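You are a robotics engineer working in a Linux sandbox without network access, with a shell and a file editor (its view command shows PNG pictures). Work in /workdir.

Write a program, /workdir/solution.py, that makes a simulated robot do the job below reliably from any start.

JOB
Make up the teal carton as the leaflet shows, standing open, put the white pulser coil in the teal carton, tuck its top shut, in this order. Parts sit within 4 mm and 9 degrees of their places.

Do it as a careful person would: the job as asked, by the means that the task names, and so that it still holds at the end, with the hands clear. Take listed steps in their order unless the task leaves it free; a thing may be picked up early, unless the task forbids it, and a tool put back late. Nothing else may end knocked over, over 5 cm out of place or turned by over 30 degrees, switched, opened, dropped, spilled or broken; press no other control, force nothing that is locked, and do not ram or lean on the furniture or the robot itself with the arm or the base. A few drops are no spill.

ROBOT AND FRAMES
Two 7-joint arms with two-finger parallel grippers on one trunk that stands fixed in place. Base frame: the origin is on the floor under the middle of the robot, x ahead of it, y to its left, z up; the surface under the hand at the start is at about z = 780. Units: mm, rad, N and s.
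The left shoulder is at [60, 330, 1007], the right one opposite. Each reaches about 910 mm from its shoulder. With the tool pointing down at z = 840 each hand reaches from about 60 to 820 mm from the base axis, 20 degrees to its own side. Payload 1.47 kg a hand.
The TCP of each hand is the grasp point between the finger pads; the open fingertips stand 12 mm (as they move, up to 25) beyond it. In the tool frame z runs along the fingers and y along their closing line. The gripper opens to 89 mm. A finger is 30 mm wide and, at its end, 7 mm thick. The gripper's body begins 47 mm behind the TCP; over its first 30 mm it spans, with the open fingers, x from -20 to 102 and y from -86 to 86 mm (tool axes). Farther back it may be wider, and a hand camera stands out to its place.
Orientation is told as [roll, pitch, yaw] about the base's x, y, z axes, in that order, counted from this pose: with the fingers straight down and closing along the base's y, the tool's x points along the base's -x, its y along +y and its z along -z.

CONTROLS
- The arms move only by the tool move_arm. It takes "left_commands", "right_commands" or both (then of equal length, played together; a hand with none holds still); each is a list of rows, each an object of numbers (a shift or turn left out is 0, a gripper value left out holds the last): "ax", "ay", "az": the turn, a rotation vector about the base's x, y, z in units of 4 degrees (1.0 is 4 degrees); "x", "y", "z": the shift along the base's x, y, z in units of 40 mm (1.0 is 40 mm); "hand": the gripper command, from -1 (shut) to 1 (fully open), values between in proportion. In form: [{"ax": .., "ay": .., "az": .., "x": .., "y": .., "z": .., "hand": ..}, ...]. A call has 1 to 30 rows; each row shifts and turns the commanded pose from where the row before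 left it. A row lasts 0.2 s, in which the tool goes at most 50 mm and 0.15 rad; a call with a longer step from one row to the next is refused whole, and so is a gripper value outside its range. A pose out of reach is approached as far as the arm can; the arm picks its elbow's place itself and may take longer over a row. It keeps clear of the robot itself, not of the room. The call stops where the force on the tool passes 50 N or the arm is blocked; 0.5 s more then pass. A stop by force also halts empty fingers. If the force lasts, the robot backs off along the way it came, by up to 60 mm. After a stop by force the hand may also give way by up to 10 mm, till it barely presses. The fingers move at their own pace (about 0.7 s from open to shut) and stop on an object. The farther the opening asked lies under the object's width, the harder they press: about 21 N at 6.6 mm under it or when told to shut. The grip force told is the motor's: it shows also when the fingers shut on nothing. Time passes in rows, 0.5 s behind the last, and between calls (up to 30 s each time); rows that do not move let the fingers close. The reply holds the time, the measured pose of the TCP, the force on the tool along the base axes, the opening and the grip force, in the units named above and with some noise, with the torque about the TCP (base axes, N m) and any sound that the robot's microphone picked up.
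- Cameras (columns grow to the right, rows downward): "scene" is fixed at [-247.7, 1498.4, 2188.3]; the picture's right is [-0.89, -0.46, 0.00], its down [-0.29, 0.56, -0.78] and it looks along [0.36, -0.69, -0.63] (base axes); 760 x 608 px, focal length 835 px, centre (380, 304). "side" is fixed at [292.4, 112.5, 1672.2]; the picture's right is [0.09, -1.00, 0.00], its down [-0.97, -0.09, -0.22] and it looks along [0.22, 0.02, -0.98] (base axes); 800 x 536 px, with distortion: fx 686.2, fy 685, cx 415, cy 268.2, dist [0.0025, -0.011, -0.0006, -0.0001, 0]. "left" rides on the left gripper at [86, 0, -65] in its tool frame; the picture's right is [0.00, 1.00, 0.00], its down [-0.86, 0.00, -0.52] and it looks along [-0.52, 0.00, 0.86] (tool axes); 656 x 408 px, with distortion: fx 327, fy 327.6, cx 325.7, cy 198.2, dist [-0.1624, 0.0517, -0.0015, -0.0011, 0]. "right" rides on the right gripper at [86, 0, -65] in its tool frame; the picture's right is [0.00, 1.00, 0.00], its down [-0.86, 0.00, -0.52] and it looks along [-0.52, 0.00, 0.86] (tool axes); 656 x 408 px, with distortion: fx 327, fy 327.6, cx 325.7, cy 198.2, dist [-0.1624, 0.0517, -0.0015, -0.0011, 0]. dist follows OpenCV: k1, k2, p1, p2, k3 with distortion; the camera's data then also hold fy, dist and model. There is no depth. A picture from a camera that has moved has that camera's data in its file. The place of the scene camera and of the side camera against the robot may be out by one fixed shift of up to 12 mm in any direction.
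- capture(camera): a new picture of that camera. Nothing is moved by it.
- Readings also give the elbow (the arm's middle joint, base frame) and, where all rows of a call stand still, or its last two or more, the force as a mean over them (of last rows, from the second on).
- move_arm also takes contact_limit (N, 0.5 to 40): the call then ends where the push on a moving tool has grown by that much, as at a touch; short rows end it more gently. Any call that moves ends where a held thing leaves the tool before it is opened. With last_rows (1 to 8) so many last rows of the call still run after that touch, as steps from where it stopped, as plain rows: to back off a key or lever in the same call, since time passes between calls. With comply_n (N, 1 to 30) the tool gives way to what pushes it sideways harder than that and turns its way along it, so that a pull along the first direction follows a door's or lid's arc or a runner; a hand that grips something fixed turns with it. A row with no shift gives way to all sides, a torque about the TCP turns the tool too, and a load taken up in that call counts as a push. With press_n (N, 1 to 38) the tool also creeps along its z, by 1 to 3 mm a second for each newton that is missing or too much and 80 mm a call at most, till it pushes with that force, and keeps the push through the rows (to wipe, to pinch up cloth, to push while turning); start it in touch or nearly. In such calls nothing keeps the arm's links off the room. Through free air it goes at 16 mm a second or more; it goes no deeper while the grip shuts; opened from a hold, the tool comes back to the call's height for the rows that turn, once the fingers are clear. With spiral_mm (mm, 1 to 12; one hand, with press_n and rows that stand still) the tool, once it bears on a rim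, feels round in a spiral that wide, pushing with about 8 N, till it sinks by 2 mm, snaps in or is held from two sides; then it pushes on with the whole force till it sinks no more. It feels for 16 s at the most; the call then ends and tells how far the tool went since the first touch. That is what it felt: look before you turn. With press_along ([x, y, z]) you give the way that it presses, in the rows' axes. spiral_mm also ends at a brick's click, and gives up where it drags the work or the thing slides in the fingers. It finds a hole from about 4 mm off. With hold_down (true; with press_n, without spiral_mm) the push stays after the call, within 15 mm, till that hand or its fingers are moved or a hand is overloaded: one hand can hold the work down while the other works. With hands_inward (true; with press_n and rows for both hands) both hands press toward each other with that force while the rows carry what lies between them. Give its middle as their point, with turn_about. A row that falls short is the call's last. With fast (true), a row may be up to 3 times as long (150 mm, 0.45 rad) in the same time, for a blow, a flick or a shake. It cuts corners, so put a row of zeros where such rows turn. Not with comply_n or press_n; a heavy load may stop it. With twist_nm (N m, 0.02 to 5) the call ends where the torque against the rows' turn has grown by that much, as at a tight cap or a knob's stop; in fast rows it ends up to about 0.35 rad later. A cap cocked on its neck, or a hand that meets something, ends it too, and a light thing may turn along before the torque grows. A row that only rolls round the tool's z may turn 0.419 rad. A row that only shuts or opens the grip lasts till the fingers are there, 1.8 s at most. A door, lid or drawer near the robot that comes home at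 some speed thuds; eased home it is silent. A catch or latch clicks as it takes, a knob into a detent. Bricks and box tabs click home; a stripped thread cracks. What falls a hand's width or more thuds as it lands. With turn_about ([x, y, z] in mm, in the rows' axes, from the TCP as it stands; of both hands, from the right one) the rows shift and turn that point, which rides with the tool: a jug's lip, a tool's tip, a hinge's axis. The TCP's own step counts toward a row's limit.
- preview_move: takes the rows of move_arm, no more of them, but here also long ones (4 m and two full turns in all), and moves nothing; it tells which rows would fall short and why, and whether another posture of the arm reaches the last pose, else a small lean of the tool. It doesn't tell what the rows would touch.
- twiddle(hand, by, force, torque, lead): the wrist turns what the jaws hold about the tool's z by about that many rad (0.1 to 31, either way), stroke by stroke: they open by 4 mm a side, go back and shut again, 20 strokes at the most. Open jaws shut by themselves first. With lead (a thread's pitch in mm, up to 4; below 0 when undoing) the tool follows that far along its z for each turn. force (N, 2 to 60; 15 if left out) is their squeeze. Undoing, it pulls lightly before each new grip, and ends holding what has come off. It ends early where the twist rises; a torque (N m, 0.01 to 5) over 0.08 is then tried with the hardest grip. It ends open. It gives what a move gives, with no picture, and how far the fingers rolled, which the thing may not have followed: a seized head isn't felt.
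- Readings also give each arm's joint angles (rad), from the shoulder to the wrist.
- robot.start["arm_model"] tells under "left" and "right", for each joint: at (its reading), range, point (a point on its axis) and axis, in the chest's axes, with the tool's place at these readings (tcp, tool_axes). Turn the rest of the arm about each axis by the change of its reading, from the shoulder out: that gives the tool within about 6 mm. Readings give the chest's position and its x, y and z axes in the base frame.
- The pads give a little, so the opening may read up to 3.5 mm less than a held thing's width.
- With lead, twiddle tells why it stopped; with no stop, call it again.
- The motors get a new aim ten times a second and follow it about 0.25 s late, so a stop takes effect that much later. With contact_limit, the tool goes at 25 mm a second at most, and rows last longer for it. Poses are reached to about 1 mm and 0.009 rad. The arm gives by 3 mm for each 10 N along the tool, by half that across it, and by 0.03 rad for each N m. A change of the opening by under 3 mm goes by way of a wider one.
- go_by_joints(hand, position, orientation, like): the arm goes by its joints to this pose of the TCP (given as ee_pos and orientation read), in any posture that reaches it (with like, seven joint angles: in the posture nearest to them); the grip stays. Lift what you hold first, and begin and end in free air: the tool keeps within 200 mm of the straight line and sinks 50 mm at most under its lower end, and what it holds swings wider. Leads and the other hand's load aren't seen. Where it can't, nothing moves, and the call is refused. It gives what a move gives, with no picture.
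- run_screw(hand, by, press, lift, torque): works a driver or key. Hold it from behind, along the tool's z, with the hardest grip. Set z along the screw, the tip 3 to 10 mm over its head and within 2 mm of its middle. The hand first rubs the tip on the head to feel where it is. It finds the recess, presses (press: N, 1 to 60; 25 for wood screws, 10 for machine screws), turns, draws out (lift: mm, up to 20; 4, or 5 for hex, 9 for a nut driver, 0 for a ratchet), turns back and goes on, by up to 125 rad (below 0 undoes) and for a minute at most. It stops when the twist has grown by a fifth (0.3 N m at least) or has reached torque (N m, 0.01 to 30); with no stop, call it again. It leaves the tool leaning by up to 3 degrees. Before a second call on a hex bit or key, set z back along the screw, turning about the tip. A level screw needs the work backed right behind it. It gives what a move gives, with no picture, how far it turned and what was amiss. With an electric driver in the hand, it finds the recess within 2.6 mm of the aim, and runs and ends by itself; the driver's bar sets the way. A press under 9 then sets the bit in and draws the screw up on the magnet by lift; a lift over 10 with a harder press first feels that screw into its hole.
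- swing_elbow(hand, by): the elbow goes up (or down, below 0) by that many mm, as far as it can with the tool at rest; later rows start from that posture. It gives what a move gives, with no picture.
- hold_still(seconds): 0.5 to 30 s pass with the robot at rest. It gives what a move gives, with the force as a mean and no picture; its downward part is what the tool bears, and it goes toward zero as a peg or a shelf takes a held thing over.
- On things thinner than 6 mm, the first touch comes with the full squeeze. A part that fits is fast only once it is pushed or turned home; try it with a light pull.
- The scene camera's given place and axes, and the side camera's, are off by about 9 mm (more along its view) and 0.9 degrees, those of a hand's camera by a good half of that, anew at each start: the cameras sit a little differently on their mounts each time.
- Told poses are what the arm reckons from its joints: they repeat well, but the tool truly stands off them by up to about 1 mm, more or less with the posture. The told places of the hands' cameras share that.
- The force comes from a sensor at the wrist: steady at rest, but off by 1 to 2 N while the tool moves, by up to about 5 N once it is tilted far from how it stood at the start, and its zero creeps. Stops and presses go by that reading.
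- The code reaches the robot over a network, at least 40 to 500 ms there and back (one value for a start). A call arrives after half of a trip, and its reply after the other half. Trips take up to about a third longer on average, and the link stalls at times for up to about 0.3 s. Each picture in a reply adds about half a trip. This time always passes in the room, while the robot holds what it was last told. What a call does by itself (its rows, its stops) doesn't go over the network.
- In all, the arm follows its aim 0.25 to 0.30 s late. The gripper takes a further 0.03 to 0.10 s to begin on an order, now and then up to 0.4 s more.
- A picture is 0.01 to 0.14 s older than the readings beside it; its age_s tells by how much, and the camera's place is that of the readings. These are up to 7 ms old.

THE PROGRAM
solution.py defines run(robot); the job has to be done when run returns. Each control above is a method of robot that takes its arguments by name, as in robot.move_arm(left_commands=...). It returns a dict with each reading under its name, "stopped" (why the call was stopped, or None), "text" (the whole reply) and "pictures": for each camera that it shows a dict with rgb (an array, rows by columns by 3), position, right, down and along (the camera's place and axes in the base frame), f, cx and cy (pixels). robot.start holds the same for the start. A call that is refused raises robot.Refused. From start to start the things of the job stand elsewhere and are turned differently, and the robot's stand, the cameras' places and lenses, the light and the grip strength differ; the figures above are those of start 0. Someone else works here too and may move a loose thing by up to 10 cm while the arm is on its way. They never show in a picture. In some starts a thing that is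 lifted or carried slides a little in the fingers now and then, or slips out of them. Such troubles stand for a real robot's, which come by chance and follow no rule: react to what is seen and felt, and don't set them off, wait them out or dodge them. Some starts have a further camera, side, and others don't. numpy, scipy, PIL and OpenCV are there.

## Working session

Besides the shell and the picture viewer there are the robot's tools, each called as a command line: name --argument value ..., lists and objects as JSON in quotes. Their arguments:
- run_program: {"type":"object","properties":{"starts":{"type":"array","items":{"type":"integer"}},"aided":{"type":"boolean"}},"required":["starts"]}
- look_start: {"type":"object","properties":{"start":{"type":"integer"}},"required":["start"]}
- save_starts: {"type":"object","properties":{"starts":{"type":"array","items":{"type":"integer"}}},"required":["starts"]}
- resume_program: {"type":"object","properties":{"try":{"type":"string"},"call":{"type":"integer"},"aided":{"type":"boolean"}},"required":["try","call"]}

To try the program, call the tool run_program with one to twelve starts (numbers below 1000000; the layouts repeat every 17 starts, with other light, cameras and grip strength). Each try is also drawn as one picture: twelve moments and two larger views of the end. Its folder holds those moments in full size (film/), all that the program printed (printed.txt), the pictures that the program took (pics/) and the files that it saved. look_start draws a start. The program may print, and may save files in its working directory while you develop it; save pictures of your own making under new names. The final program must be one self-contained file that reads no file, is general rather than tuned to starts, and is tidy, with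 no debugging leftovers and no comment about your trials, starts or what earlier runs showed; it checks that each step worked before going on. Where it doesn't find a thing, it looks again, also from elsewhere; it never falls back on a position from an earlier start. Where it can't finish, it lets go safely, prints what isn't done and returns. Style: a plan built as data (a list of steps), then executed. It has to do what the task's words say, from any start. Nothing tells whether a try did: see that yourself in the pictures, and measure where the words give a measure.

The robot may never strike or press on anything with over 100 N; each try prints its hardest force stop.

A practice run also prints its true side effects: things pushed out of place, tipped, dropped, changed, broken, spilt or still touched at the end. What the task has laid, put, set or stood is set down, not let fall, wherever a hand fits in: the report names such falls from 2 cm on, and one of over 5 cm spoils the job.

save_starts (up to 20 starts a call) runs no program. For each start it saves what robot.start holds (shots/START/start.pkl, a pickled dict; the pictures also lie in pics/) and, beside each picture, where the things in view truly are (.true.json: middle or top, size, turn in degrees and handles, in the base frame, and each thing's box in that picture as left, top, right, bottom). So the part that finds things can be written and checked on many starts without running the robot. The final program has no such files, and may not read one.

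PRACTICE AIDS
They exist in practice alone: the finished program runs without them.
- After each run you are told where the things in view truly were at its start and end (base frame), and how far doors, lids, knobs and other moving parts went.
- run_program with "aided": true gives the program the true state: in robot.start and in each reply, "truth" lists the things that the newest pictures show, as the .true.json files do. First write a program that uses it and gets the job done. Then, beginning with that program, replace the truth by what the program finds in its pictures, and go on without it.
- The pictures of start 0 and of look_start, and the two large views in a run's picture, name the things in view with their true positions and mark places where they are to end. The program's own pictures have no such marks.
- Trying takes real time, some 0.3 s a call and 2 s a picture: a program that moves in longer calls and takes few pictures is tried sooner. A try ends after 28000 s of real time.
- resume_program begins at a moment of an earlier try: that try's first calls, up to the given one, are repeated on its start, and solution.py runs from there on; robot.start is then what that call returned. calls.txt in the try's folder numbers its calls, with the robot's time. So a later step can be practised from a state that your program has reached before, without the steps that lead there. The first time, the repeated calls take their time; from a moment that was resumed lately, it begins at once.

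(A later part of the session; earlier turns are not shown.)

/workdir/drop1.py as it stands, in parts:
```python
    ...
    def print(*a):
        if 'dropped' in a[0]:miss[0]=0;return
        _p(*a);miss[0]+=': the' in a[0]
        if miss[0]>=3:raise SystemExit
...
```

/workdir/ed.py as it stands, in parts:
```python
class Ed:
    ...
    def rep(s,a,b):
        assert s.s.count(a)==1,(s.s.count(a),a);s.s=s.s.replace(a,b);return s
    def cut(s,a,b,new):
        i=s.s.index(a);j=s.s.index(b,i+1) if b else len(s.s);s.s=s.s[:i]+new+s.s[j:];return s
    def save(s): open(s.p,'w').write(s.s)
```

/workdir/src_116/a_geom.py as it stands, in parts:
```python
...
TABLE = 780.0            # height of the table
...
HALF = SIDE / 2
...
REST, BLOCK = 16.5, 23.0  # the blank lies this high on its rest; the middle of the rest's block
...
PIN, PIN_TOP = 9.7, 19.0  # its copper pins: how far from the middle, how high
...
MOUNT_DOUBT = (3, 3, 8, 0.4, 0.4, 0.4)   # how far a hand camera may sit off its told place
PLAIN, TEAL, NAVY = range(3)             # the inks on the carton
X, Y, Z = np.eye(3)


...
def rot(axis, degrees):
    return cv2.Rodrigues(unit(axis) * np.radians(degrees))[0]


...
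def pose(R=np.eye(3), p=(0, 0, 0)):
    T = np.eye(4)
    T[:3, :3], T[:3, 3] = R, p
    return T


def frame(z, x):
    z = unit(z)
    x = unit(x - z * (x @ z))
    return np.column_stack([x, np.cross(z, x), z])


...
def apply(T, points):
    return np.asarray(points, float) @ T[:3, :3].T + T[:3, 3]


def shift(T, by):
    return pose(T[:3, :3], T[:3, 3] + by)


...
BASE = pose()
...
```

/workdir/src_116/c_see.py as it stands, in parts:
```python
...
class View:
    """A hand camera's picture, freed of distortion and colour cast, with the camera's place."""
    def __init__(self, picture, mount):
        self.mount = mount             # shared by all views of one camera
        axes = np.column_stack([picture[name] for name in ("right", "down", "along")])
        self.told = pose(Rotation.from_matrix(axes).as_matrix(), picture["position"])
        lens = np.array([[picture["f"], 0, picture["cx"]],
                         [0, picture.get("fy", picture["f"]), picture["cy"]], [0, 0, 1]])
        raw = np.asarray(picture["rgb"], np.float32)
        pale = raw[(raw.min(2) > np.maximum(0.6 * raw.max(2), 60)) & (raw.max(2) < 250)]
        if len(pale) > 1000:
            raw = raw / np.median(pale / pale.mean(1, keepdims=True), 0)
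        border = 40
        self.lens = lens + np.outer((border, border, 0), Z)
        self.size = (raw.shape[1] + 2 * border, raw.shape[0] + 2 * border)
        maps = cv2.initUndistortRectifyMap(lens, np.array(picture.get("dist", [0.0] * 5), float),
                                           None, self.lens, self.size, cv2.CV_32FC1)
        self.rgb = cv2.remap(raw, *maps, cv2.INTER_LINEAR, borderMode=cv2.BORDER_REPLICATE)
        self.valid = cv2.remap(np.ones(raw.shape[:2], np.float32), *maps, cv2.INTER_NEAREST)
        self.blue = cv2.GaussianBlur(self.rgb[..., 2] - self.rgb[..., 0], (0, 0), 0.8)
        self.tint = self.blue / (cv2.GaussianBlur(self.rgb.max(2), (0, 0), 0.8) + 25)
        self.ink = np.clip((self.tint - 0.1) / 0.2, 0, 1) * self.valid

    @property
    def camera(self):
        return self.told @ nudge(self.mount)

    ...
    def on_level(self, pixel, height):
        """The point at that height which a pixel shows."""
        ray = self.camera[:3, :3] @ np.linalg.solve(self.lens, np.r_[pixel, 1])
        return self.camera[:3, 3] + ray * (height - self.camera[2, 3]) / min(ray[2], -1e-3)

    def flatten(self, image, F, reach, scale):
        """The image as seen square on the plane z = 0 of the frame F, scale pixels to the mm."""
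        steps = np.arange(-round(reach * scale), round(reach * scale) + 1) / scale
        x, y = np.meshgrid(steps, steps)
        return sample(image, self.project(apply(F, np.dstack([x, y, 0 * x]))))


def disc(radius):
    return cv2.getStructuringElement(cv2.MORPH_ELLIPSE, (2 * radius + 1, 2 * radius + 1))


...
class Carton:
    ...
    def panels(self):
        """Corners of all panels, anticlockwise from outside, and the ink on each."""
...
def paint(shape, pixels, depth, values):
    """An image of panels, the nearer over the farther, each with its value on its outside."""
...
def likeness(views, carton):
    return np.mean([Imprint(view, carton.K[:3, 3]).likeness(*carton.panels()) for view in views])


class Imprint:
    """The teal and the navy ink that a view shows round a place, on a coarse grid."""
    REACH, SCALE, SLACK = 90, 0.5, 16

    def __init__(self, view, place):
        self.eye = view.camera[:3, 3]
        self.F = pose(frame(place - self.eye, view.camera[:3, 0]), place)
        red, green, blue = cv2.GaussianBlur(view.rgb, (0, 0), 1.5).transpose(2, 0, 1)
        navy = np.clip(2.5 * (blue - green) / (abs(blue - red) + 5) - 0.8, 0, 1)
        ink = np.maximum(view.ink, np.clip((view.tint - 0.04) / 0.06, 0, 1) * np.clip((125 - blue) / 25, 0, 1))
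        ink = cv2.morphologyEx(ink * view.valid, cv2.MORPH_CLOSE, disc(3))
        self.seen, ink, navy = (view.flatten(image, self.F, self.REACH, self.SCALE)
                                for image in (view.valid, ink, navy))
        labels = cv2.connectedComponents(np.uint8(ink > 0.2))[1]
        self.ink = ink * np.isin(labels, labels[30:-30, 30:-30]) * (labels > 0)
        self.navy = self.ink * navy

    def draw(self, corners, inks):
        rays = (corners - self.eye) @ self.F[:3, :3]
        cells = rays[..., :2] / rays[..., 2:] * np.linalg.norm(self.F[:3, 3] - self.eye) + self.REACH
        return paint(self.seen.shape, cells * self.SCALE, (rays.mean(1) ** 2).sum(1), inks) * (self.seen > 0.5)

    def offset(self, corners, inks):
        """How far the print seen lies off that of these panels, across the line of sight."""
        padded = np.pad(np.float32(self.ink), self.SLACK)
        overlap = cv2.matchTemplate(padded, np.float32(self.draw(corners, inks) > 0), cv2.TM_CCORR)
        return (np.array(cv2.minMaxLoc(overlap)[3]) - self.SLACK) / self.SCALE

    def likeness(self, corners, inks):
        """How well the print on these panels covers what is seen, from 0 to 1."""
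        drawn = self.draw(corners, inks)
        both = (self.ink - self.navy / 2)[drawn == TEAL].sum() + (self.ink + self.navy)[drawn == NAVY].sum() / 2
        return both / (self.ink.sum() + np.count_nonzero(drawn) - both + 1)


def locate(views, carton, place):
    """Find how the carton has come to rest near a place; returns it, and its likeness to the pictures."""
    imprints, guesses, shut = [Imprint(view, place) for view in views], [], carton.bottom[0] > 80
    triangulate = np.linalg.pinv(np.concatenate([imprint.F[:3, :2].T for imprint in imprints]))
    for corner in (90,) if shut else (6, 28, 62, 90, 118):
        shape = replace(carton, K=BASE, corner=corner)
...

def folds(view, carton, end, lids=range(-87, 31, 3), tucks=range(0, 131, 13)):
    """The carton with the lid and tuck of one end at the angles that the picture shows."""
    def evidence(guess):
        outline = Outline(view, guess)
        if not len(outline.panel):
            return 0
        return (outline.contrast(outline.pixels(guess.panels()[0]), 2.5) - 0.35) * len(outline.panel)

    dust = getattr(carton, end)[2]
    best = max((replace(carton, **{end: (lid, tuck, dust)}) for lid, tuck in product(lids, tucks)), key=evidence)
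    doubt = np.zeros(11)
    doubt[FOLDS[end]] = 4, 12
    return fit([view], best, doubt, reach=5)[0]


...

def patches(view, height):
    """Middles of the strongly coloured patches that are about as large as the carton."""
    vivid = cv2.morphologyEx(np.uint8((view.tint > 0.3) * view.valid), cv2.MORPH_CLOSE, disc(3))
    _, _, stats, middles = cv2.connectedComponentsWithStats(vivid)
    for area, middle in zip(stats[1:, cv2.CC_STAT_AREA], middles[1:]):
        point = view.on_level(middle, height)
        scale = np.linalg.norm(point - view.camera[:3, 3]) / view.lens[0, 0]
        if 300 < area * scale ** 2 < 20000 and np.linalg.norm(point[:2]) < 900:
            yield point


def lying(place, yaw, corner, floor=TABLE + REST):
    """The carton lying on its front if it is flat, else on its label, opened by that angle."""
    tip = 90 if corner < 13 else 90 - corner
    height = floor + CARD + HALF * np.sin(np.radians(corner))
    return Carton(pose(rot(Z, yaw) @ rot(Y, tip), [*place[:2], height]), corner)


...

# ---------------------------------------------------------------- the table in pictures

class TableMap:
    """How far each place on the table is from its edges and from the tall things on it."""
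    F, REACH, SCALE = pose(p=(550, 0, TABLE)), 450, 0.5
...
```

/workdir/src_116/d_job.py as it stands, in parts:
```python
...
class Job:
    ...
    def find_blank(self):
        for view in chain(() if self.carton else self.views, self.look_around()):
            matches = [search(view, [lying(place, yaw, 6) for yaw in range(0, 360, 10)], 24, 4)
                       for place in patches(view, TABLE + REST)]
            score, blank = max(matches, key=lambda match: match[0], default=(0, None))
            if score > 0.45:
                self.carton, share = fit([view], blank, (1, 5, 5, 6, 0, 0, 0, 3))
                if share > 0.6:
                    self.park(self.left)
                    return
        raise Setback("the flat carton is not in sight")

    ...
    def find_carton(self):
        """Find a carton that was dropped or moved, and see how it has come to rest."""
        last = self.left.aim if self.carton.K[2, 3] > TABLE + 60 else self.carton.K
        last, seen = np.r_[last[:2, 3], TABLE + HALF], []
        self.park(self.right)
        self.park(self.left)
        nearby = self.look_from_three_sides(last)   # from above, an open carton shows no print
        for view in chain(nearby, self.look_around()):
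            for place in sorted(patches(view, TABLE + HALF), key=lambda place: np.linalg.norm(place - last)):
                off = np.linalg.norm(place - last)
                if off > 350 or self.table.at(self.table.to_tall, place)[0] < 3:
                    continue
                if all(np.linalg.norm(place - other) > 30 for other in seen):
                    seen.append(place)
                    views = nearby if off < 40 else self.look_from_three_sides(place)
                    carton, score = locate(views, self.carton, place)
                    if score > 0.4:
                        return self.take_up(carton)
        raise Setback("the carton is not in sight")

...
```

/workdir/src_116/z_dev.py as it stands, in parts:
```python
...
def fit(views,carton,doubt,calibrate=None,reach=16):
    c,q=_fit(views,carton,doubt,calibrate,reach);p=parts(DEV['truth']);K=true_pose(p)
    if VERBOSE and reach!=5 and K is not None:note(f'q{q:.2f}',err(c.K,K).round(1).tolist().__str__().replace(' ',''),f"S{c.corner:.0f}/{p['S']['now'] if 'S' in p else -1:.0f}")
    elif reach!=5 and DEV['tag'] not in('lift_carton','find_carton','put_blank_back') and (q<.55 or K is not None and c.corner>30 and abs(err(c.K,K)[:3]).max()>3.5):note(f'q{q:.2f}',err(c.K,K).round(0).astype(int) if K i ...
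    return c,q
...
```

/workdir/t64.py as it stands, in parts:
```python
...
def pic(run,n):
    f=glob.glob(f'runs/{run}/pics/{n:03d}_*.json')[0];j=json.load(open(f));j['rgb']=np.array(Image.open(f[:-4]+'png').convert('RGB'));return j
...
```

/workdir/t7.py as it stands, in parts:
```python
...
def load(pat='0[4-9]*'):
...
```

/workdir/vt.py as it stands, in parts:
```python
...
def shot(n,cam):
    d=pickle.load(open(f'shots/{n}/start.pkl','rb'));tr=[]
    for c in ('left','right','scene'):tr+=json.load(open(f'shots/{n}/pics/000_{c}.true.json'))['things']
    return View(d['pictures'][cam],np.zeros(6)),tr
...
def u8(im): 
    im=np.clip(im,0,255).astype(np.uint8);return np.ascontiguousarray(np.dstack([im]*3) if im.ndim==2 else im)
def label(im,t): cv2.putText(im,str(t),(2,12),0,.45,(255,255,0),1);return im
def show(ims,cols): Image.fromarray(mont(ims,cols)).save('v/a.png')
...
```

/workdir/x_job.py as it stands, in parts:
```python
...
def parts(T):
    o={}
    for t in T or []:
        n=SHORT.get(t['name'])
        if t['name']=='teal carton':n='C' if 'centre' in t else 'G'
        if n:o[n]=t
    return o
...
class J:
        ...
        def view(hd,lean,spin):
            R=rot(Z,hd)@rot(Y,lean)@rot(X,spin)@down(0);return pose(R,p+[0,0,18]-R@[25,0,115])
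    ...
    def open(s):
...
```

```bash
cd /workdir; cat src/z_dev.py | head -130; cat probe13.py; cat t64.py; cat ed.py
```

```text
# ======== dev overlay
import pickle,base64,sys
np.set_printoptions(precision=1,suppress=True,linewidth=170)
#PARTS
LOG=[]
DEV=dict(calls=0,tag='',n=0,truth=None,line='',job=None)
def err(K,T): D=inv(T)@K;return np.r_[D[:3,3],np.degrees(rotvec(D[:3,:3]))]
def note(*a): DEV['line']+=' '+' '.join(f'{x:.1f}' if isinstance(x,float) else str(x) for x in a)
class Spy:
    def __init__(s,robot): s.r=robot;s.start=robot.start;s.Refused=robot.Refused
    def __getattr__(s,n):
        def f(**k):
            DEV['calls']+=1;o=getattr(s.r,n)(**k)
            if n=='capture':
                j=DEV['job'];DEV['truth']=o.get('truth');DEV['n']+=1
                pickle.dump(dict(pic=o['pictures'][k['camera']],truth=o.get('truth'),left=j.left.pose,right=j.right.pose,side=k['camera'],gaps=(j.left.gap,j.right.gap),mount=getattr(j,k['camera']).mount.copy(),carton=j.carton and vars(j.carton)),open(f"d_{DEV['calls']:04d}_{DEV['tag']}.pkl",'wb'))
            elif o.get('stopped') and 'held thing' not in o['stopped'] and DEV['tag']!='stand':note('<'+o['stopped'][:60]+'>')
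            if n=='move_arm' and np.linalg.norm(o['right_moment'])>.25 and np.linalg.norm(o['right_contact_force'])>2.5 and DEV['tag'] not in('push_flaps','survey'):note(f"M{np.linalg.norm(o['right_moment']):.2f}@{DEV['calls']}")
            if n=='move_arm' and o.get('truth'):DEV['truth']=o['truth']
            LOG.append((DEV['calls'],DEV['tag'],n,k,{a:b for a,b in o.items() if a not in('pictures','truth')}))
            if DEV['tag']=='open_blank' and o.get('truth') and trueC(o['truth']):T=trueC(o['truth']);LOG[-1][4]['dev']='S%.0f %s'%(T.corner,apply(inv(DEV['job'].rest),T.edges)[:,::2].ravel().round())
            return o
        return f
def angles(end,keys='L T D1 D2',f='.0f'):
    p=parts(DEV['truth']);return '/'.join(f"{p[end[0].upper()+k]['now']:{f}}" if end[0].upper()+k in p else '-' for k in keys.split())
_fit=fit
def fit(views,carton,doubt,calibrate=None,reach=16):
    c,q=_fit(views,carton,doubt,calibrate,reach);p=parts(DEV['truth']);K=true_pose(p)
    if VERBOSE and reach!=5 and K is not None:note(f'q{q:.2f}',err(c.K,K).round(1).tolist().__str__().replace(' ',''),f"S{c.corner:.0f}/{p['S']['now'] if 'S' in p else -1:.0f}")
    elif reach!=5 and DEV['tag'] not in('lift_carton','find_carton','put_blank_back') and (q<.55 or K is not None and c.corner>30 and abs(err(c.K,K)[:3]).max()>3.5):note(f'q{q:.2f}',err(c.K,K).round(0).astype(int) if K is not None else '')
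    return c,q
def trueC(tr):
    p=parts(tr);K=true_pose(p);g=lambda k:p[k]['now'] if k in p else 0
    return None if K is None else Carton(K,p['S']['now'] if 'S' in p else 90,(g('TL'),g('TT'),(g('TD1')+g('TD2'))/2),(g('BL'),g('BT'),(g('BD1')+g('BD2'))/2))
def judge(name,f):
    def g(*a):
        c,q=f(*a);T=trueC(DEV['truth'])
        if T and (name=='locate' or T.quarter or q<.6 or abs(err(c.K,T.K)).max()>4):note(f"{name} {q:.2f} k{'U' if T.upright else T.quarter} S{T.corner:.0f} tilt{np.degrees(np.arcsin(T.K[2,1])):.0f}",str(err(c.K,T.K).round().astype(int).tolist()).replace(' ',''))
        if name=='locate' and PEEK and T and np.linalg.norm((T.K[:3,3]-a[2])[:2])<60:return replace(c,K=T.K,corner=T.corner),1
        return c,q
    return g
locate,refit=judge('locate',locate),judge('refit',refit)
_in=Job.inspect
def inspect(s,end,*a):
    r=_in(s,end,*a);T=trueC(DEV['truth'])
    if T and INSPECT:note('E'+str(err(s.E,T.K@ENDS[end])[:3].round(1).tolist()).replace(' ',''),'off'+str(err(s.held,T.K)[:4].round().astype(int).tolist()).replace(' ',''))
    return r
Job.inspect=inspect;INSPECT=0
def wrap_step(step):
    def action(job,*a):
        DEV['tag']=step.action.__name__+''.join(x[0] for x in a)
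        pickle.dump((DEV['calls'],step.name,{k:(vars(v) if k in('carton','table') and v else v) for k,v in vars(job).items() if k not in('link','left','right','views')},[{k:(tuple(v) if k=='load' and v else v) for k,v in vars(x).items() if k!='link'} for x in(job.left,job.right)]),open(f"state_{DEV['calls']:04d}_{DEV['tag']}.pkl",'wb'))
        c0=DEV['calls']
        try:
            r=step.action(job,*a);n=step.action.__name__
            if n=='survey':note('spot',job.spot[:2,3],round(heading(job.spot[:3,0])),'mount',job.right.mount[:3])
            pass
            if n=='tuck':note('>',angles(a[0],f='.1f'))
            if n in('put_coil','centre_coil','finish','pick_coil','survey') and 'coil' in parts(DEV['truth']):
                c=parts(DEV['truth'])['coil'];K=true_pose(parts(DEV['truth']))
                if n=='put_coil' and K is not None:note(apply(inv(K),c['centre'])[::2],wrap(c['yaw']-heading(K[:3,0]),90).round())
                elif n=='centre_coil' and K is not None:note(apply(inv(K),c['centre'])[::2],wrap(c['yaw']-heading(K[:3,0]),90).round(),'seen',apply(inv(job.carton.K),job.coil[:3,3])[::2],wrap(heading(job.coil[:3,0])-heading(job.carton.K[:3,0]),90).round())
                elif n!='finish' and np.linalg.norm(job.coil[:2,3]-c['centre'][:2])>2:note('coil err',job.coil[:2,3]-c['centre'][:2])
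            return r
        finally:
            if DEV['line']:print(f"{c0} {DEV['tag']}:{DEV['line']}");DEV['line']=''
            if STOP==DEV['tag']:raise SystemExit
    return step._replace(action=action)
_ce=cut_edges
def cut_edges(v,E):
    a=_ce(v,E);note(f"{a[1]:.0f}({angles(DEV['tag'][-1],'T')})");return a
_sl=Job.sight_lid
def sight_lid(s,end,*v):
    a=_sl(s,end,*v);note(f"lid{getattr(s.carton,end)[0]:.0f}({angles(end,'L')})");return a
Job.sight_lid=sight_lid
_sf=Job.sight_folds
def sight_folds(s,end):
    a=_sf(s,end);t=angles(end,'L T')
    if DEV['tag']!='widen' and ('-'==t[-1] or t[:2]=='-/' or abs(np.array(a)-np.array(t.split('/'),float)).max()>9 or a[1]<42):note('saw %.0f/%.0f'%a,'true',t)
    return a
Job.sight_folds=sight_folds
_aim=Job.aim_tuck
def aim_tuck(s,end):
    note('['+angles(end));r=_aim(s,end);note(angles(end,'L T','.1f')+']');return r
Job.aim_tuck=aim_tuck
_ly=Job.sight_lying
def sight_lying(s):
    _ly(s);T=trueC(DEV['truth'])
    if T and T.corner<60:note('edges',*[apply(inv(s.rest),c.edges)[:,::2].round().astype(int).tolist().__str__().replace(' ','')+'S%.0f'%c.corner for c in(s.carton,T)])
Job.sight_lying=sight_lying
_att=Arm.attempt
def attempt(s,*w,**o):
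    r=_att(s,*w,**o)
    if DEV['tag']=='open_blank' and s.opening==37 and VERBOSE==0 and PEEK==2:
        s.look();T=trueC(DEV['truth']);rest=DEV['job'].rest
        if T:
            sl=rot(Y,T.corner)@Z;P=apply(T.K,[HALF*(sl+Z),-HALF*(sl+Z),HALF*(sl-Z)]);Q=apply(inv(s.pose),P)
            note(f'S{T.corner:.0f} gap{s.gap:.0f} depth far/near',(finger_length(s.gap)-Q[:2,2]).round(),'C',apply(inv(rest),P[2])[[0,2]])
    if r=='it fell short':
        T=w[-1][0] if isinstance(w[-1],tuple) else w[-1];note('short',T[:3,3].round(),round(heading(T[:3,0])),(s.pose-T)[:3,3].round(),np.array(s.read('joint angles')))
    return r
Arm.attempt=attempt
VERBOSE,PEEK,STOP,STATE,DONE=0,0,'',None,0
#OPTIONS
if 'hook' in globals():hook()
PLAN=[wrap_step(s) for s in PLAN];REMEDIES=[wrap_step(s) for s in REMEDIES]
def run(robot):
    resumed=STATE and robot.start['clock']>0
    if resumed:robot.start.setdefault('pictures',{})
    job=DEV['job']=Job(Spy(robot));plan=PLAN;DEV['truth']=robot.start.get('truth')
    if resumed:
        DEV['calls'],name,state,arms=pickle.loads(__import__('zlib').decompress(base64.b64decode(STATE)))
        names=[s.name for s in PLAN];i=names.index(name) if name in names else DONE
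        plan=[Step('resume',lambda job:name)]+[s._replace(action=lambda *a:None) if s.lasting and k<i else s for k,s in enumerate(PLAN)]
        for k,v in state.items():
            if k=='carton' and v:v=Carton(**v)
            if k=='table' and v:t=TableMap.__new__(TableMap);vars(t).update(v);v=t
            setattr(job,k,v)
        for a,d in zip((job.left,job.right),arms):vars(a).update(d);a.load=None if not a.load else CARTON if a.side=='left' else COIL
    try:execute(job,plan,REMEDIES)
    except SystemExit:pass
    finally:pickle.dump(LOG,open('log.pkl','wb'))
    print('calls',DEV['calls'],'t',round(job.link.reading['clock']))

def hook():
    i=[s.name for s in PLAN].index("widen the opening");old=PLAN[i].action
    def widen(job):
        old(job);c=job.carton;note('seen',np.array(job.sight_folds('top')),angles('top'));job.carton=c
        job.right.hover(tips(job.E, across(), (2, 8, 65), 16))
    PLAN[i]=PLAN[i]._replace(action=widen)
from vt import *
def pic(run,n):
    f=glob.glob(f'runs/{run}/pics/{n:03d}_*.json')[0];j=json.load(open(f));j['rgb']=np.array(Image.open(f[:-4]+'png').convert('RGB'));return j
if __name__=='__main__':
    run=sys.argv[1];p=np.array(eval(sys.argv[2]),float);ims=[];half=int(os.environ.get('H',60));sc=float(os.environ.get('S',2.5))
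    for n in map(int,sys.argv[3].split(',')):
        j=pic(run,n)
        v=View(j,np.zeros(6));m=np.clip(v.project(p).round().astype(int),0,np.array(v.size)-1);im=cv2.copyMakeBorder(u8(v.rgb),half,half,half,half,0)
        ims.append(label(cv2.resize(im[m[1]:m[1]+2*half,m[0]:m[0]+2*half],None,fx=sc,fy=sc,interpolation=cv2.INTER_CUBIC),n))
    show(ims,int(os.environ.get('C',4)))
class Ed:
    def __init__(s,f): s.p=f'/workdir/src/{f}.py';s.s=open(s.p).read()
    def rep(s,a,b):
        assert s.s.count(a)==1,(s.s.count(a),a);s.s=s.s.replace(a,b);return s
    def cut(s,a,b,new):
        i=s.s.index(a);j=s.s.index(b,i+1) if b else len(s.s);s.s=s.s[:i]+new+s.s[j:];return s
    def save(s): open(s.p,'w').write(s.s)
```

```bash
cd /workdir; ls runs | tail -22; ls runs/117_start97 | head -40; tail -5 runs/116_start97/calls.txt; python3 - <<'E'
import json,glob
f=sorted(glob.glob('shots/0/pics/*.true.json'))+sorted(glob.glob('shots/0/*.true.json'))
print(f)
d=json.load(open(f[-1]))
for t in (d if isinstance(d,list) else d.get('things',[])):
    if 'coil' in json.dumps(t): print(t)
E
```

```text
114_start89
115_start76
115_start82
115_start89
116_start100
116_start106
116_start90
116_start91
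116_start92
116_start93
116_start94
116_start95
116_start96
116_start97
116_start98
116_start99
117_start106
117_start97
118_start106
119_start106
120_start106
121_start106
calls.txt
d_0004_survey.pkl
d_0006_survey.pkl
d_0008_survey.pkl
d_0013_survey.pkl
d_0015_survey.pkl
d_0017_survey.pkl
d_0022_sight_blank.pkl
d_0024_sight_blank.pkl
d_0026_sight_blank.pkl
d_0028_sight_blank.pkl
d_0030_open_blank.pkl
d_0032_open_blank.pkl
d_0043_lift_carton.pkl
d_0045_lift_carton.pkl
d_0052_square.pkl
d_0054_square.pkl
d_0063_square.pkl
d_0065_square.pkl
d_0073_creaseb.pkl
d_0080_pinch_flaps.pkl
d_0081_tuckb.pkl
d_0083_tuckb.pkl
d_0091_tuckb.pkl
d_0093_tuckb.pkl
d_0095_tuckb.pkl
d_0097_tuckb.pkl
d_0099_tuckb.pkl
d_0101_tuckb.pkl
d_0103_tuckb.pkl
d_0105_tuckb.pkl
d_0109_tuckb.pkl
d_0111_tuckb.pkl
d_0122_turn_over.pkl
d_0124_turn_over.pkl
d_0132_creaset.pkl
d_0134_lay_back.pkl
d_0153_stand.pkl
d_0155_stand.pkl
d_0160_pick_coil.pkl
268 411.1 s capture
269 414.0 s move_arm
270 414.8 s move_arm
271 416.2 s move_arm
272 419.4 s go_by_joints
['shots/0/pics/000_left.true.json', 'shots/0/pics/000_right.true.json', 'shots/0/pics/000_scene.true.json', 'shots/0/pics/000_side.true.json']
{'name': 'white pulser coil', 'centre': [490.0, 47.0, 790.0], 'size': [38.0, 24.0, 20.0], 'yaw': -53.0, 'tilt': 0, 'foot_top_z': [780.0, 800.0], 'box': [475, 261, 505, 287]}
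```

```bash
cd /workdir; cat vt.py | head -40; python3 - <<'E'
from ed import Ed
Ed('a_geom').rep('''PLAIN, TEAL, NAVY = range(3)             # the inks on the carton
''','''PLAIN, TEAL, NAVY = range(3)             # the inks on the carton
BRASS, COPPER = TEAL, NAVY               # the coil's metals take their places
''').save()
e=Ed('c_see')
e.rep('''    return np.mean([Imprint(view, carton.K[:3, 3]).likeness(*carton.panels()) for view in views])
''','''    return np.mean([Imprint.of_carton(view, carton.K[:3, 3]).likeness(*carton.panels()) for view in views])
''')
e.cut('class Imprint:','def folds(','''class Imprint:
    """The ink that a view shows round a place, and how much of it is of the second kind, on a coarse grid."""
    CELLS, SLACK = 45, 16

    def __init__(self, view, place, ink, second, scale):
        self.eye, self.scale = view.camera[:3, 3], scale
        self.F = pose(frame(place - self.eye, view.camera[:3, 0]), place)
        self.seen, ink, second = (view.flatten(image, self.F, self.CELLS / scale, scale)
                                  for image in (view.valid, ink, second))
        labels = cv2.connectedComponents(np.uint8(ink > 0.2))[1]
        margin = round(self.CELLS - 30 * scale)
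        self.ink = ink * np.isin(labels, labels[margin:-margin, margin:-margin]) * (labels > 0)
        self.second = self.ink * second

    @classmethod
    def of_carton(cls, view, place):
        red, green, blue = cv2.GaussianBlur(view.rgb, (0, 0), 1.5).transpose(2, 0, 1)
        navy = np.clip(2.5 * (blue - green) / (abs(blue - red) + 5) - 0.8, 0, 1)
        ink = np.maximum(view.ink, np.clip((view.tint - 0.04) / 0.06, 0, 1) * np.clip((125 - blue) / 25, 0, 1))
        return cls(view, place, cv2.morphologyEx(ink * view.valid, cv2.MORPH_CLOSE, disc(3)), navy, 0.5)

    @classmethod
    def of_coil(cls, view, place):
        red, green, blue = cv2.GaussianBlur(view.rgb, (0, 0), 0.8).transpose(2, 0, 1)
        return cls(view, place, view.metal, np.clip(5 * (red - green) / (abs(red - blue) + 5) - 1.8, 0, 1), 1.1)

    def draw(self, corners, inks):
        rays = (corners - self.eye) @ self.F[:3, :3]
        cells = rays[..., :2] / rays[..., 2:] * np.linalg.norm(self.F[:3, 3] - self.eye) * self.scale + self.CELLS
        return paint(self.seen.shape, cells, (rays.mean(1) ** 2).sum(1), inks) * (self.seen > 0.5)

    def offset(self, corners, inks):
        """How far the ink seen lies off that of these panels, across the line of sight."""
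        padded = np.pad(np.float32(self.ink), self.SLACK)
        overlap = cv2.matchTemplate(padded, np.float32(self.draw(corners, inks) > 0), cv2.TM_CCORR)
        return (np.array(cv2.minMaxLoc(overlap)[3]) - self.SLACK) / self.scale

    def likeness(self, corners, inks):
        """How well the ink on these panels covers what is seen, from 0 to 1."""
        drawn = self.draw(corners, inks)
        both = (self.ink - self.second / 2)[drawn == TEAL].sum() + (self.ink + self.second)[drawn == NAVY].sum() / 2
        return both / (self.ink.sum() + np.count_nonzero(drawn) - both + 1)


def placings(imprints, corners, inks, restings, step):
    """A thing resting in each of these ways, turned in steps and slid to where the imprints show it,
    as pairs of a likeness and a pose."""
    triangulate = np.linalg.pinv(np.concatenate([imprint.F[:3, :2].T for imprint in imprints]))
    for resting, yaw in product(restings, range(0, 360, step)):
        K = pose(rot(Z, yaw), [*imprints[0].F[:2, 3], TABLE]) @ resting
        by = triangulate @ np.concatenate([imprint.offset(apply(K, corners), inks) for imprint in imprints])
        K = shift(K, np.r_[by[:2], np.clip(by[2], 0, REST)])
        yield np.mean([imprint.likeness(apply(K, corners), inks) for imprint in imprints]), K


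def locate(views, carton, place):
    """Find how the carton has come to rest near a place; returns it, and its likeness to the pictures."""
    imprints, shut = [Imprint.of_carton(view, place) for view in views], carton.bottom[0] > 80
    shapes = [replace(carton, K=BASE, corner=corner) for corner in ((90,) if shut else (6, 28, 62, 90, 118))]
    guesses = [(score, replace(shape, K=K)) for shape in shapes
               for score, K in placings(imprints, *shape.panels(), shape.resting(), 15)]
    fits = [fit(views, guess, (6, 6, 6, 8, 10, 8, 10 * (not shut), 8, 8, 8, 8), reach=10)[0]
            for _, guess in sorted(guesses, key=lambda guess: -guess[0])[:10]]
    scores = [np.mean([imprint.likeness(*found.panels()) for imprint in imprints]) for found in fits]
    return fits[np.argmax(scores)], max(scores)


''')
e.rep('''        self.ink = np.clip((self.tint - 0.1) / 0.2, 0, 1) * self.valid
''','''        self.ink = np.clip((self.tint - 0.1) / 0.2, 0, 1) * self.valid
        self.metal = np.clip((-self.tint - 0.12) / 0.08, 0, 1) * self.valid
''')
e.cut('def patches(','def lying(','''def patches(view, mask, height, least, most):
    """Middles of a mask's patches with an area in that range, as places at that height."""
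    mask = cv2.morphologyEx(np.uint8(mask * view.valid), cv2.MORPH_CLOSE, disc(3))
    _, _, stats, middles = cv2.connectedComponentsWithStats(mask)
    for area, middle in zip(stats[1:, cv2.CC_STAT_AREA], middles[1:]):
        point = view.on_level(middle, height)
        scale = np.linalg.norm(point - view.camera[:3, 3]) / view.lens[0, 0]
        if least < area * scale ** 2 < most and np.linalg.norm(point[:2]) < 900:
            yield point


def carton_patches(view, height=TABLE + HALF):
    return patches(view, view.tint > 0.3, height, 300, 20000)


def coil_patches(view):
    return patches(view, view.metal > 0.5, TABLE + 10, 12, 900)


''')
e.rep('''

# ---------------------------------------------------------------- the table in pictures
''','''

def coil_panels():
    """Corners of the faces of the coil's block, foot, windings and pins, and the ink on each.
    The origin is under the middle of the foot, which runs along x."""
    boxes = [((0, 0, 7), (11.4, 12, 5.8), PLAIN), ((0, 0, 15.2), (11.4, 12, 2.5), PLAIN),
             ((0, 0, 0.6), (11.4, 7, 0.6), BRASS)]
    for end in (-1, 1):
        boxes += [((15.2 * end, 0, 0.6), (3.8, 7, 0.6), BRASS), ((11.6 * end, 0, 7), (0.2, 7.9, 2.9), COPPER),
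                  ((PIN * end, 0, PIN_TOP), (1.3, 1.3, 1.2), COPPER)]
    square = np.array([(-1, -1, 1), (1, -1, 1), (1, 1, 1), (-1, 1, 1)])
    cube = np.array([square @ frame(way * z, x).T for z, x in ((X, Y), (Y, Z), (Z, X)) for way in (-1, 1)])
    return (np.concatenate([middle + half * cube for middle, half, _ in boxes]),
            np.repeat([ink for _, _, ink in boxes], len(cube)))


def locate_coil(views, place):
    """Find whether the coil stands near a place, or lies on a side, an end or its top;
    returns its likeness to the pictures, and its pose."""
    corners, inks = coil_panels()
    restings = [pose(R, -(corners @ R[2]).min() * Z) for R in (np.eye(3), rot(X, 90), rot(Y, 113), rot(X, 170))]
    imprints = [Imprint.of_coil(view, place) for view in views]
    return max(placings(imprints, corners, inks, restings, 8), key=lambda placing: placing[0])


# ---------------------------------------------------------------- the table in pictures
''')
e.save()
e=Ed('d_job')
e.rep("for place in patches(view, TABLE + REST)]","for place in carton_patches(view, TABLE + REST)]")
e.rep("sorted(patches(view, TABLE + HALF), key","sorted(carton_patches(view), key")
e.save()
E
grep -n "Imprint\|patches" src/z_dev.py vt.py
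```

```text
# offline vision helpers
import json,glob,os,sys,time
from mont import *
for f in ('a_geom','b_arm','c_see','d_job'):exec(compile(open(f'/workdir/src/{f}.py').read(),f,'exec'))
np.set_printoptions(precision=1,suppress=True,linewidth=150)
src=open('/workdir/x_job.py').read();exec(src[src.index('SHORT='):src.index('def holder_grip')])
def shot(n,cam):
    d=pickle.load(open(f'shots/{n}/start.pkl','rb'));tr=[]
    for c in ('left','right','scene'):tr+=json.load(open(f'shots/{n}/pics/000_{c}.true.json'))['things']
    return View(d['pictures'][cam],np.zeros(6)),tr
def saved(run,tag):
    o=[]
    for f in sorted(glob.glob(f'runs/{run}*/d_*_{tag}.pkl')):
        d=pickle.load(open(f,'rb'));d['name']=f[5:].replace('/d_',' ').replace('_start',':')[:-4];o.append(d)
    return o
def trueW(tr):
    g=parts(tr)['G'];R=rot(Z,g['yaw']+180);p=np.array(g['top'])+R@[-22,20.55,0];p[2]=TABLE;return pose(R,p)
def u8(im): 
    im=np.clip(im,0,255).astype(np.uint8);return np.ascontiguousarray(np.dstack([im]*3) if im.ndim==2 else im)
def label(im,t): cv2.putText(im,str(t),(2,12),0,.45,(255,255,0),1);return im
def show(ims,cols): Image.fromarray(mont(ims,cols)).save('v/a.png')
def draw(v,c,half=110,sc=2):
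    o=Outline(v,c);cs=c.panels()[0];px=o.pixels(cs);aim,ok=o.seek(cs,3) if len(px) else (px,[])
    m=v.project(c.K[:3,3]).round().astype(int);im=cv2.copyMakeBorder(u8(v.rgb),half,half,half,half,0);m=np.clip(m,0,np.array(v.size)-1)
    im=cv2.resize(im[m[1]:m[1]+2*half,m[0]:m[0]+2*half],None,fx=sc,fy=sc,interpolation=cv2.INTER_CUBIC)
    f=lambda p:tuple(int(round(x)) for x in ((p-m+half+.5)*sc-.5))
    for p,a,k in zip(px,aim,ok):cv2.circle(im,f(p),1,(255,0,0) if not k else (255,255,0),-1)
    return im
def err(K,T): D=inv(T)@K;return np.r_[D[:3,3],np.degrees(rotvec(D[:3,:3]))]
def trueC(tr):
    p=parts(tr);K=true_pose(p);g=lambda k:p[k]['now'] if k in p else 0
    return None if K is None else Carton(K,p['S']['now'] if 'S' in p else 90,(g('TL'),g('TT'),(g('TD1')+g('TD2'))/2),(g('BL'),g('BT'),(g('BD1')+g('BD2'))/2))
def V(d): return View(d['pic'],d['mount'].copy())
def C(d): return Carton(**d['carton'])
```

```bash
cd /workdir; cat > t65.py <<'E'
from t64 import *
def cshow(views,place,Cc,n=''):
    cs,ink=coil_panels();ims=[]
    for v in views:
        im=Imprint.of_coil(v,place);a=u8(v.flatten(v.rgb,im.F,45/1.1,2.2));d=im.draw(apply(Cc,cs),ink)
        b=np.dstack([im.ink*255,(im.ink-im.second)*255,0*im.ink]);c=np.dstack([(d>0)*255,(d==1)*255,0*d])
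        ims+=[label(a,n)]+[cv2.resize(u8(x),a.shape[:2],interpolation=cv2.INTER_NEAREST) for x in(b,c)]
    return ims
if __name__=='__main__':
    run='116_start97';P=np.array([592,-83,790.])
    for f in sorted(glob.glob(f'runs/{run}/pics/*_right.json')):
        n=int(os.path.basename(f)[:3])
        if 208<n<240:
            v=View(pic(run,n),np.zeros(6));print(n,v.camera[:3,3].round(),[p[:2].round().tolist() for p in coil_patches(v)])
    vs=[View(pic(run,n),np.zeros(6)) for n in (217,223,227)]
    t=time.time();s,Cc=locate_coil(vs,P);print(s,Cc,time.time()-t)
    show(cshow(vs,P,Cc),3)
    for k in range(17):
        v,tr=shot(k,'right');c=parts(tr)['coil']['centre']
        print(k,c,[p[:2].round().astype(int).tolist() for p in coil_patches(v)])
E
python3 t65.py
```

```text
217 [ 552. -167.  977.] [[580.0, -86.0], [517.0, 63.0]]
223 [ 531.  -65. 1063.] [[593.0, 213.0]]
225 [ 482.  -20. 1064.] [[578.0, -82.0]]
227 [ 518.   85. 1053.] [[582.0, -78.0]]
229 [ 514. -125. 1063.] [[577.0, -94.0], [623.0, 155.0], [579.0, 162.0]]
231 [ 505.   25. 1061.] [[583.0, -66.0], [577.0, 273.0], [596.0, 341.0]]
237 [ 552. -167.  978.] [[579.0, -85.0], [518.0, 63.0], [580.0, 83.0]]
0.23904860150019305 [[  0.4  -0.    0.9 578. ]
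 [  0.9   0.   -0.4 -76.2]
 [  0.    1.    0.  798.4]
 [  0.    0.    0.    1. ]] 0.605048656463623
0 [490.0, 47.0, 790.0] [[406, -137], [428, 155], [429, 228], [429, 263], [478, 57], [495, 34], [538, 190], [563, 356]]
1 [534.0, -44.0, 790.0] [[385, -437], [385, -564], [387, -575], [468, 243], [504, 341], [509, 360], [518, -36], [624, 252]]
2 [539.0, -125.0, 790.0] [[422, 174], [422, 232], [523, -127]]
3 [549.0, -71.0, 790.0] [[378, -398], [406, -497], [411, -524], [419, 170], [418, 235], [425, -530], [532, -65]]
4 [533.0, 124.0, 790.0] [[378, -358], [393, -397], [404, 71], [421, 313], [421, 223], [421, 262], [533, 100]]
5 [491.0, 32.0, 790.0] [[377, -284], [412, -386], [412, -294], [429, -44], [427, -430], [427, -360], [430, 34], [430, 80], [430, 114], [431, 170], [485, 15]]
6 [583.0, 18.0, 790.0] [[422, -359], [421, -348], [421, -248], [421, -230], [420, -152], [564, 2], [615, 312]]
7 [592.0, -78.0, 790.0] []
8 [598.0, -93.0, 790.0] [[405, -237], [552, 170], [602, -106]]
9 [530.0, 56.0, 790.0] [[424, -331], [424, -266], [425, -225], [424, 30], [425, -310], [425, -190], [425, -152], [425, -135], [425, -126], [425, -105], [425, -63], [424, -13], [424, 61], [424, 83], [424, 212], [501, 315], [525, 35]]
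10 [540.0, 52.0, 790.0] [[424, -346], [426, -262], [426, -231], [426, -170], [425, -144], [425, -104], [524, 47], [521, 345]]
11 [555.0, 56.0, 790.0] [[403, -194], [403, -179], [413, -213], [412, -189], [415, -157], [419, -134], [538, 67], [544, -352], [619, -385], [765, -195]]
12 [489.0, -49.0, 790.0] [[423, -59], [424, -11], [424, 8], [424, 77], [424, 134], [477, -57], [517, 48]]
13 [581.0, 37.0, 790.0] [[416, -285], [418, -260], [418, -269], [425, -281], [430, -246], [430, -182], [431, -146], [509, -440], [584, 21], [676, 269], [767, -242]]
14 [573.0, -77.0, 790.0] [[319, -315], [328, -160], [331, -248], [332, -316], [334, -227], [357, -280], [351, -238], [350, -399], [349, -300], [352, -348], [353, -383], [360, -201], [364, -329], [358, -215], [361, -187], [365, -254], [367, -366], [366, -307], [375, -301], [389, -232], [384, -185], [386, -272], [393, -266], [399, -256], [401, -212], [400, -336], [404, -114], [461, 231], [495, 325], [498, 340], [525, 51], [532, 22], [553, -66]]
15 [536.0, -62.0, 790.0] [[397, -390], [397, -378], [405, -329], [527, -69]]
16 [517.0, -164.0, 790.0] [[361, -413], [370, -451], [391, -430], [489, 67], [495, 42], [507, -175]]
```

View /workdir/v/a.png

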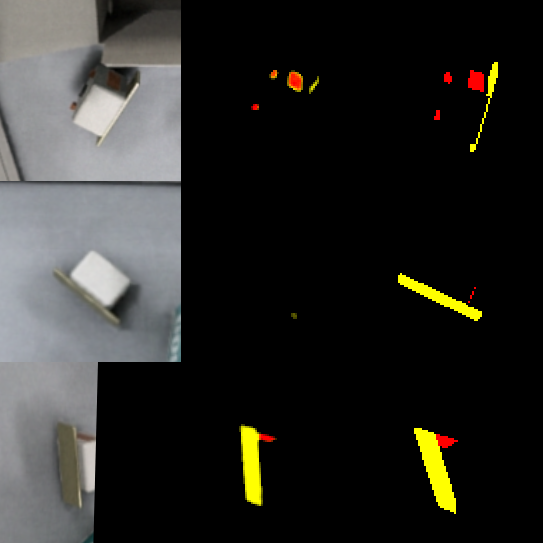

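```bash
cd /workdir; python3 - <<'E'
from ed import Ed
e=Ed('c_see')
e.rep('''        self.metal = np.clip((-self.tint - 0.12) / 0.08, 0, 1) * self.valid
''','')
e.rep('''    def project(self, points):
        rays''','''    @property
    def metal(self):
        """How much warmer than its surroundings each pixel looks, from 0 to 1."""
        around = cv2.medianBlur(np.uint8(np.clip(self.tint, -0.3, 0.15) * 400 + 128), 81) / 400 - 0.32
        return np.float32(np.clip((np.minimum(around, self.tint + 0.2 + self.tint * 0) - self.tint - 0.08) / 0.07, 0, 1) * self.valid * (self.tint < -0.02))

    def project(self, points):
        rays''')
e.save()
E
python3 t65.py | cut -c1-200 | head -12
```

```text
217 [ 552. -167.  977.] [[654.0, -192.0], [394.0, -144.0], [539.0, -94.0], [431.0, -81.0], [579.0, -84.0], [601.0, -76.0], [714.0, -36.0], [728.0, -29.0], [760.0, -15.0], [517.0, 63.0], [580.0, 179.0]
223 [ 531.  -65. 1063.] [[635.0, -345.0], [580.0, -82.0], [572.0, -357.0], [550.0, -360.0], [548.0, -134.0], [537.0, -129.0], [422.0, 18.0], [424.0, -124.0], [326.0, -85.0]]
225 [ 482.  -20. 1064.] [[603.0, 256.0], [578.0, -81.0], [583.0, 161.0], [543.0, -134.0], [485.0, 162.0]]
227 [ 518.   85. 1053.] [[603.0, 164.0], [520.0, 59.0], [425.0, 117.0], [420.0, 1.0], [287.0, 89.0], [332.0, 9.0]]
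229 [ 514. -125. 1063.] [[565.0, -345.0], [698.0, 106.0], [578.0, -85.0], [540.0, -127.0], [618.0, 156.0], [424.0, -140.0], [424.0, -43.0]]
231 [ 505.   25. 1061.] [[583.0, -66.0], [420.0, -29.0], [421.0, 70.0], [511.0, 180.0]]
237 [ 552. -167.  978.] [[655.0, -192.0], [393.0, -141.0], [539.0, -94.0], [431.0, -81.0], [579.0, -84.0], [602.0, -76.0], [713.0, -37.0], [518.0, 63.0], [605.0, 170.0]]
0.36031491343218386 [[  0.6  -0.    0.8 577.9]
 [  0.8   0.   -0.6 -77.6]
 [  0.    1.    0.  799.4]
 [  0.    0.    0.    1. ]] 0.7157196998596191
0 [490.0, 47.0, 790.0] [[414, -296], [424, -342], [424, -265], [427, -134], [427, -82], [427, -27], [428, 32], [428, 71], [428, 199], [429, 229], [429, 258], [480, 58], [488, -421], [496, 35], [538, 1
```

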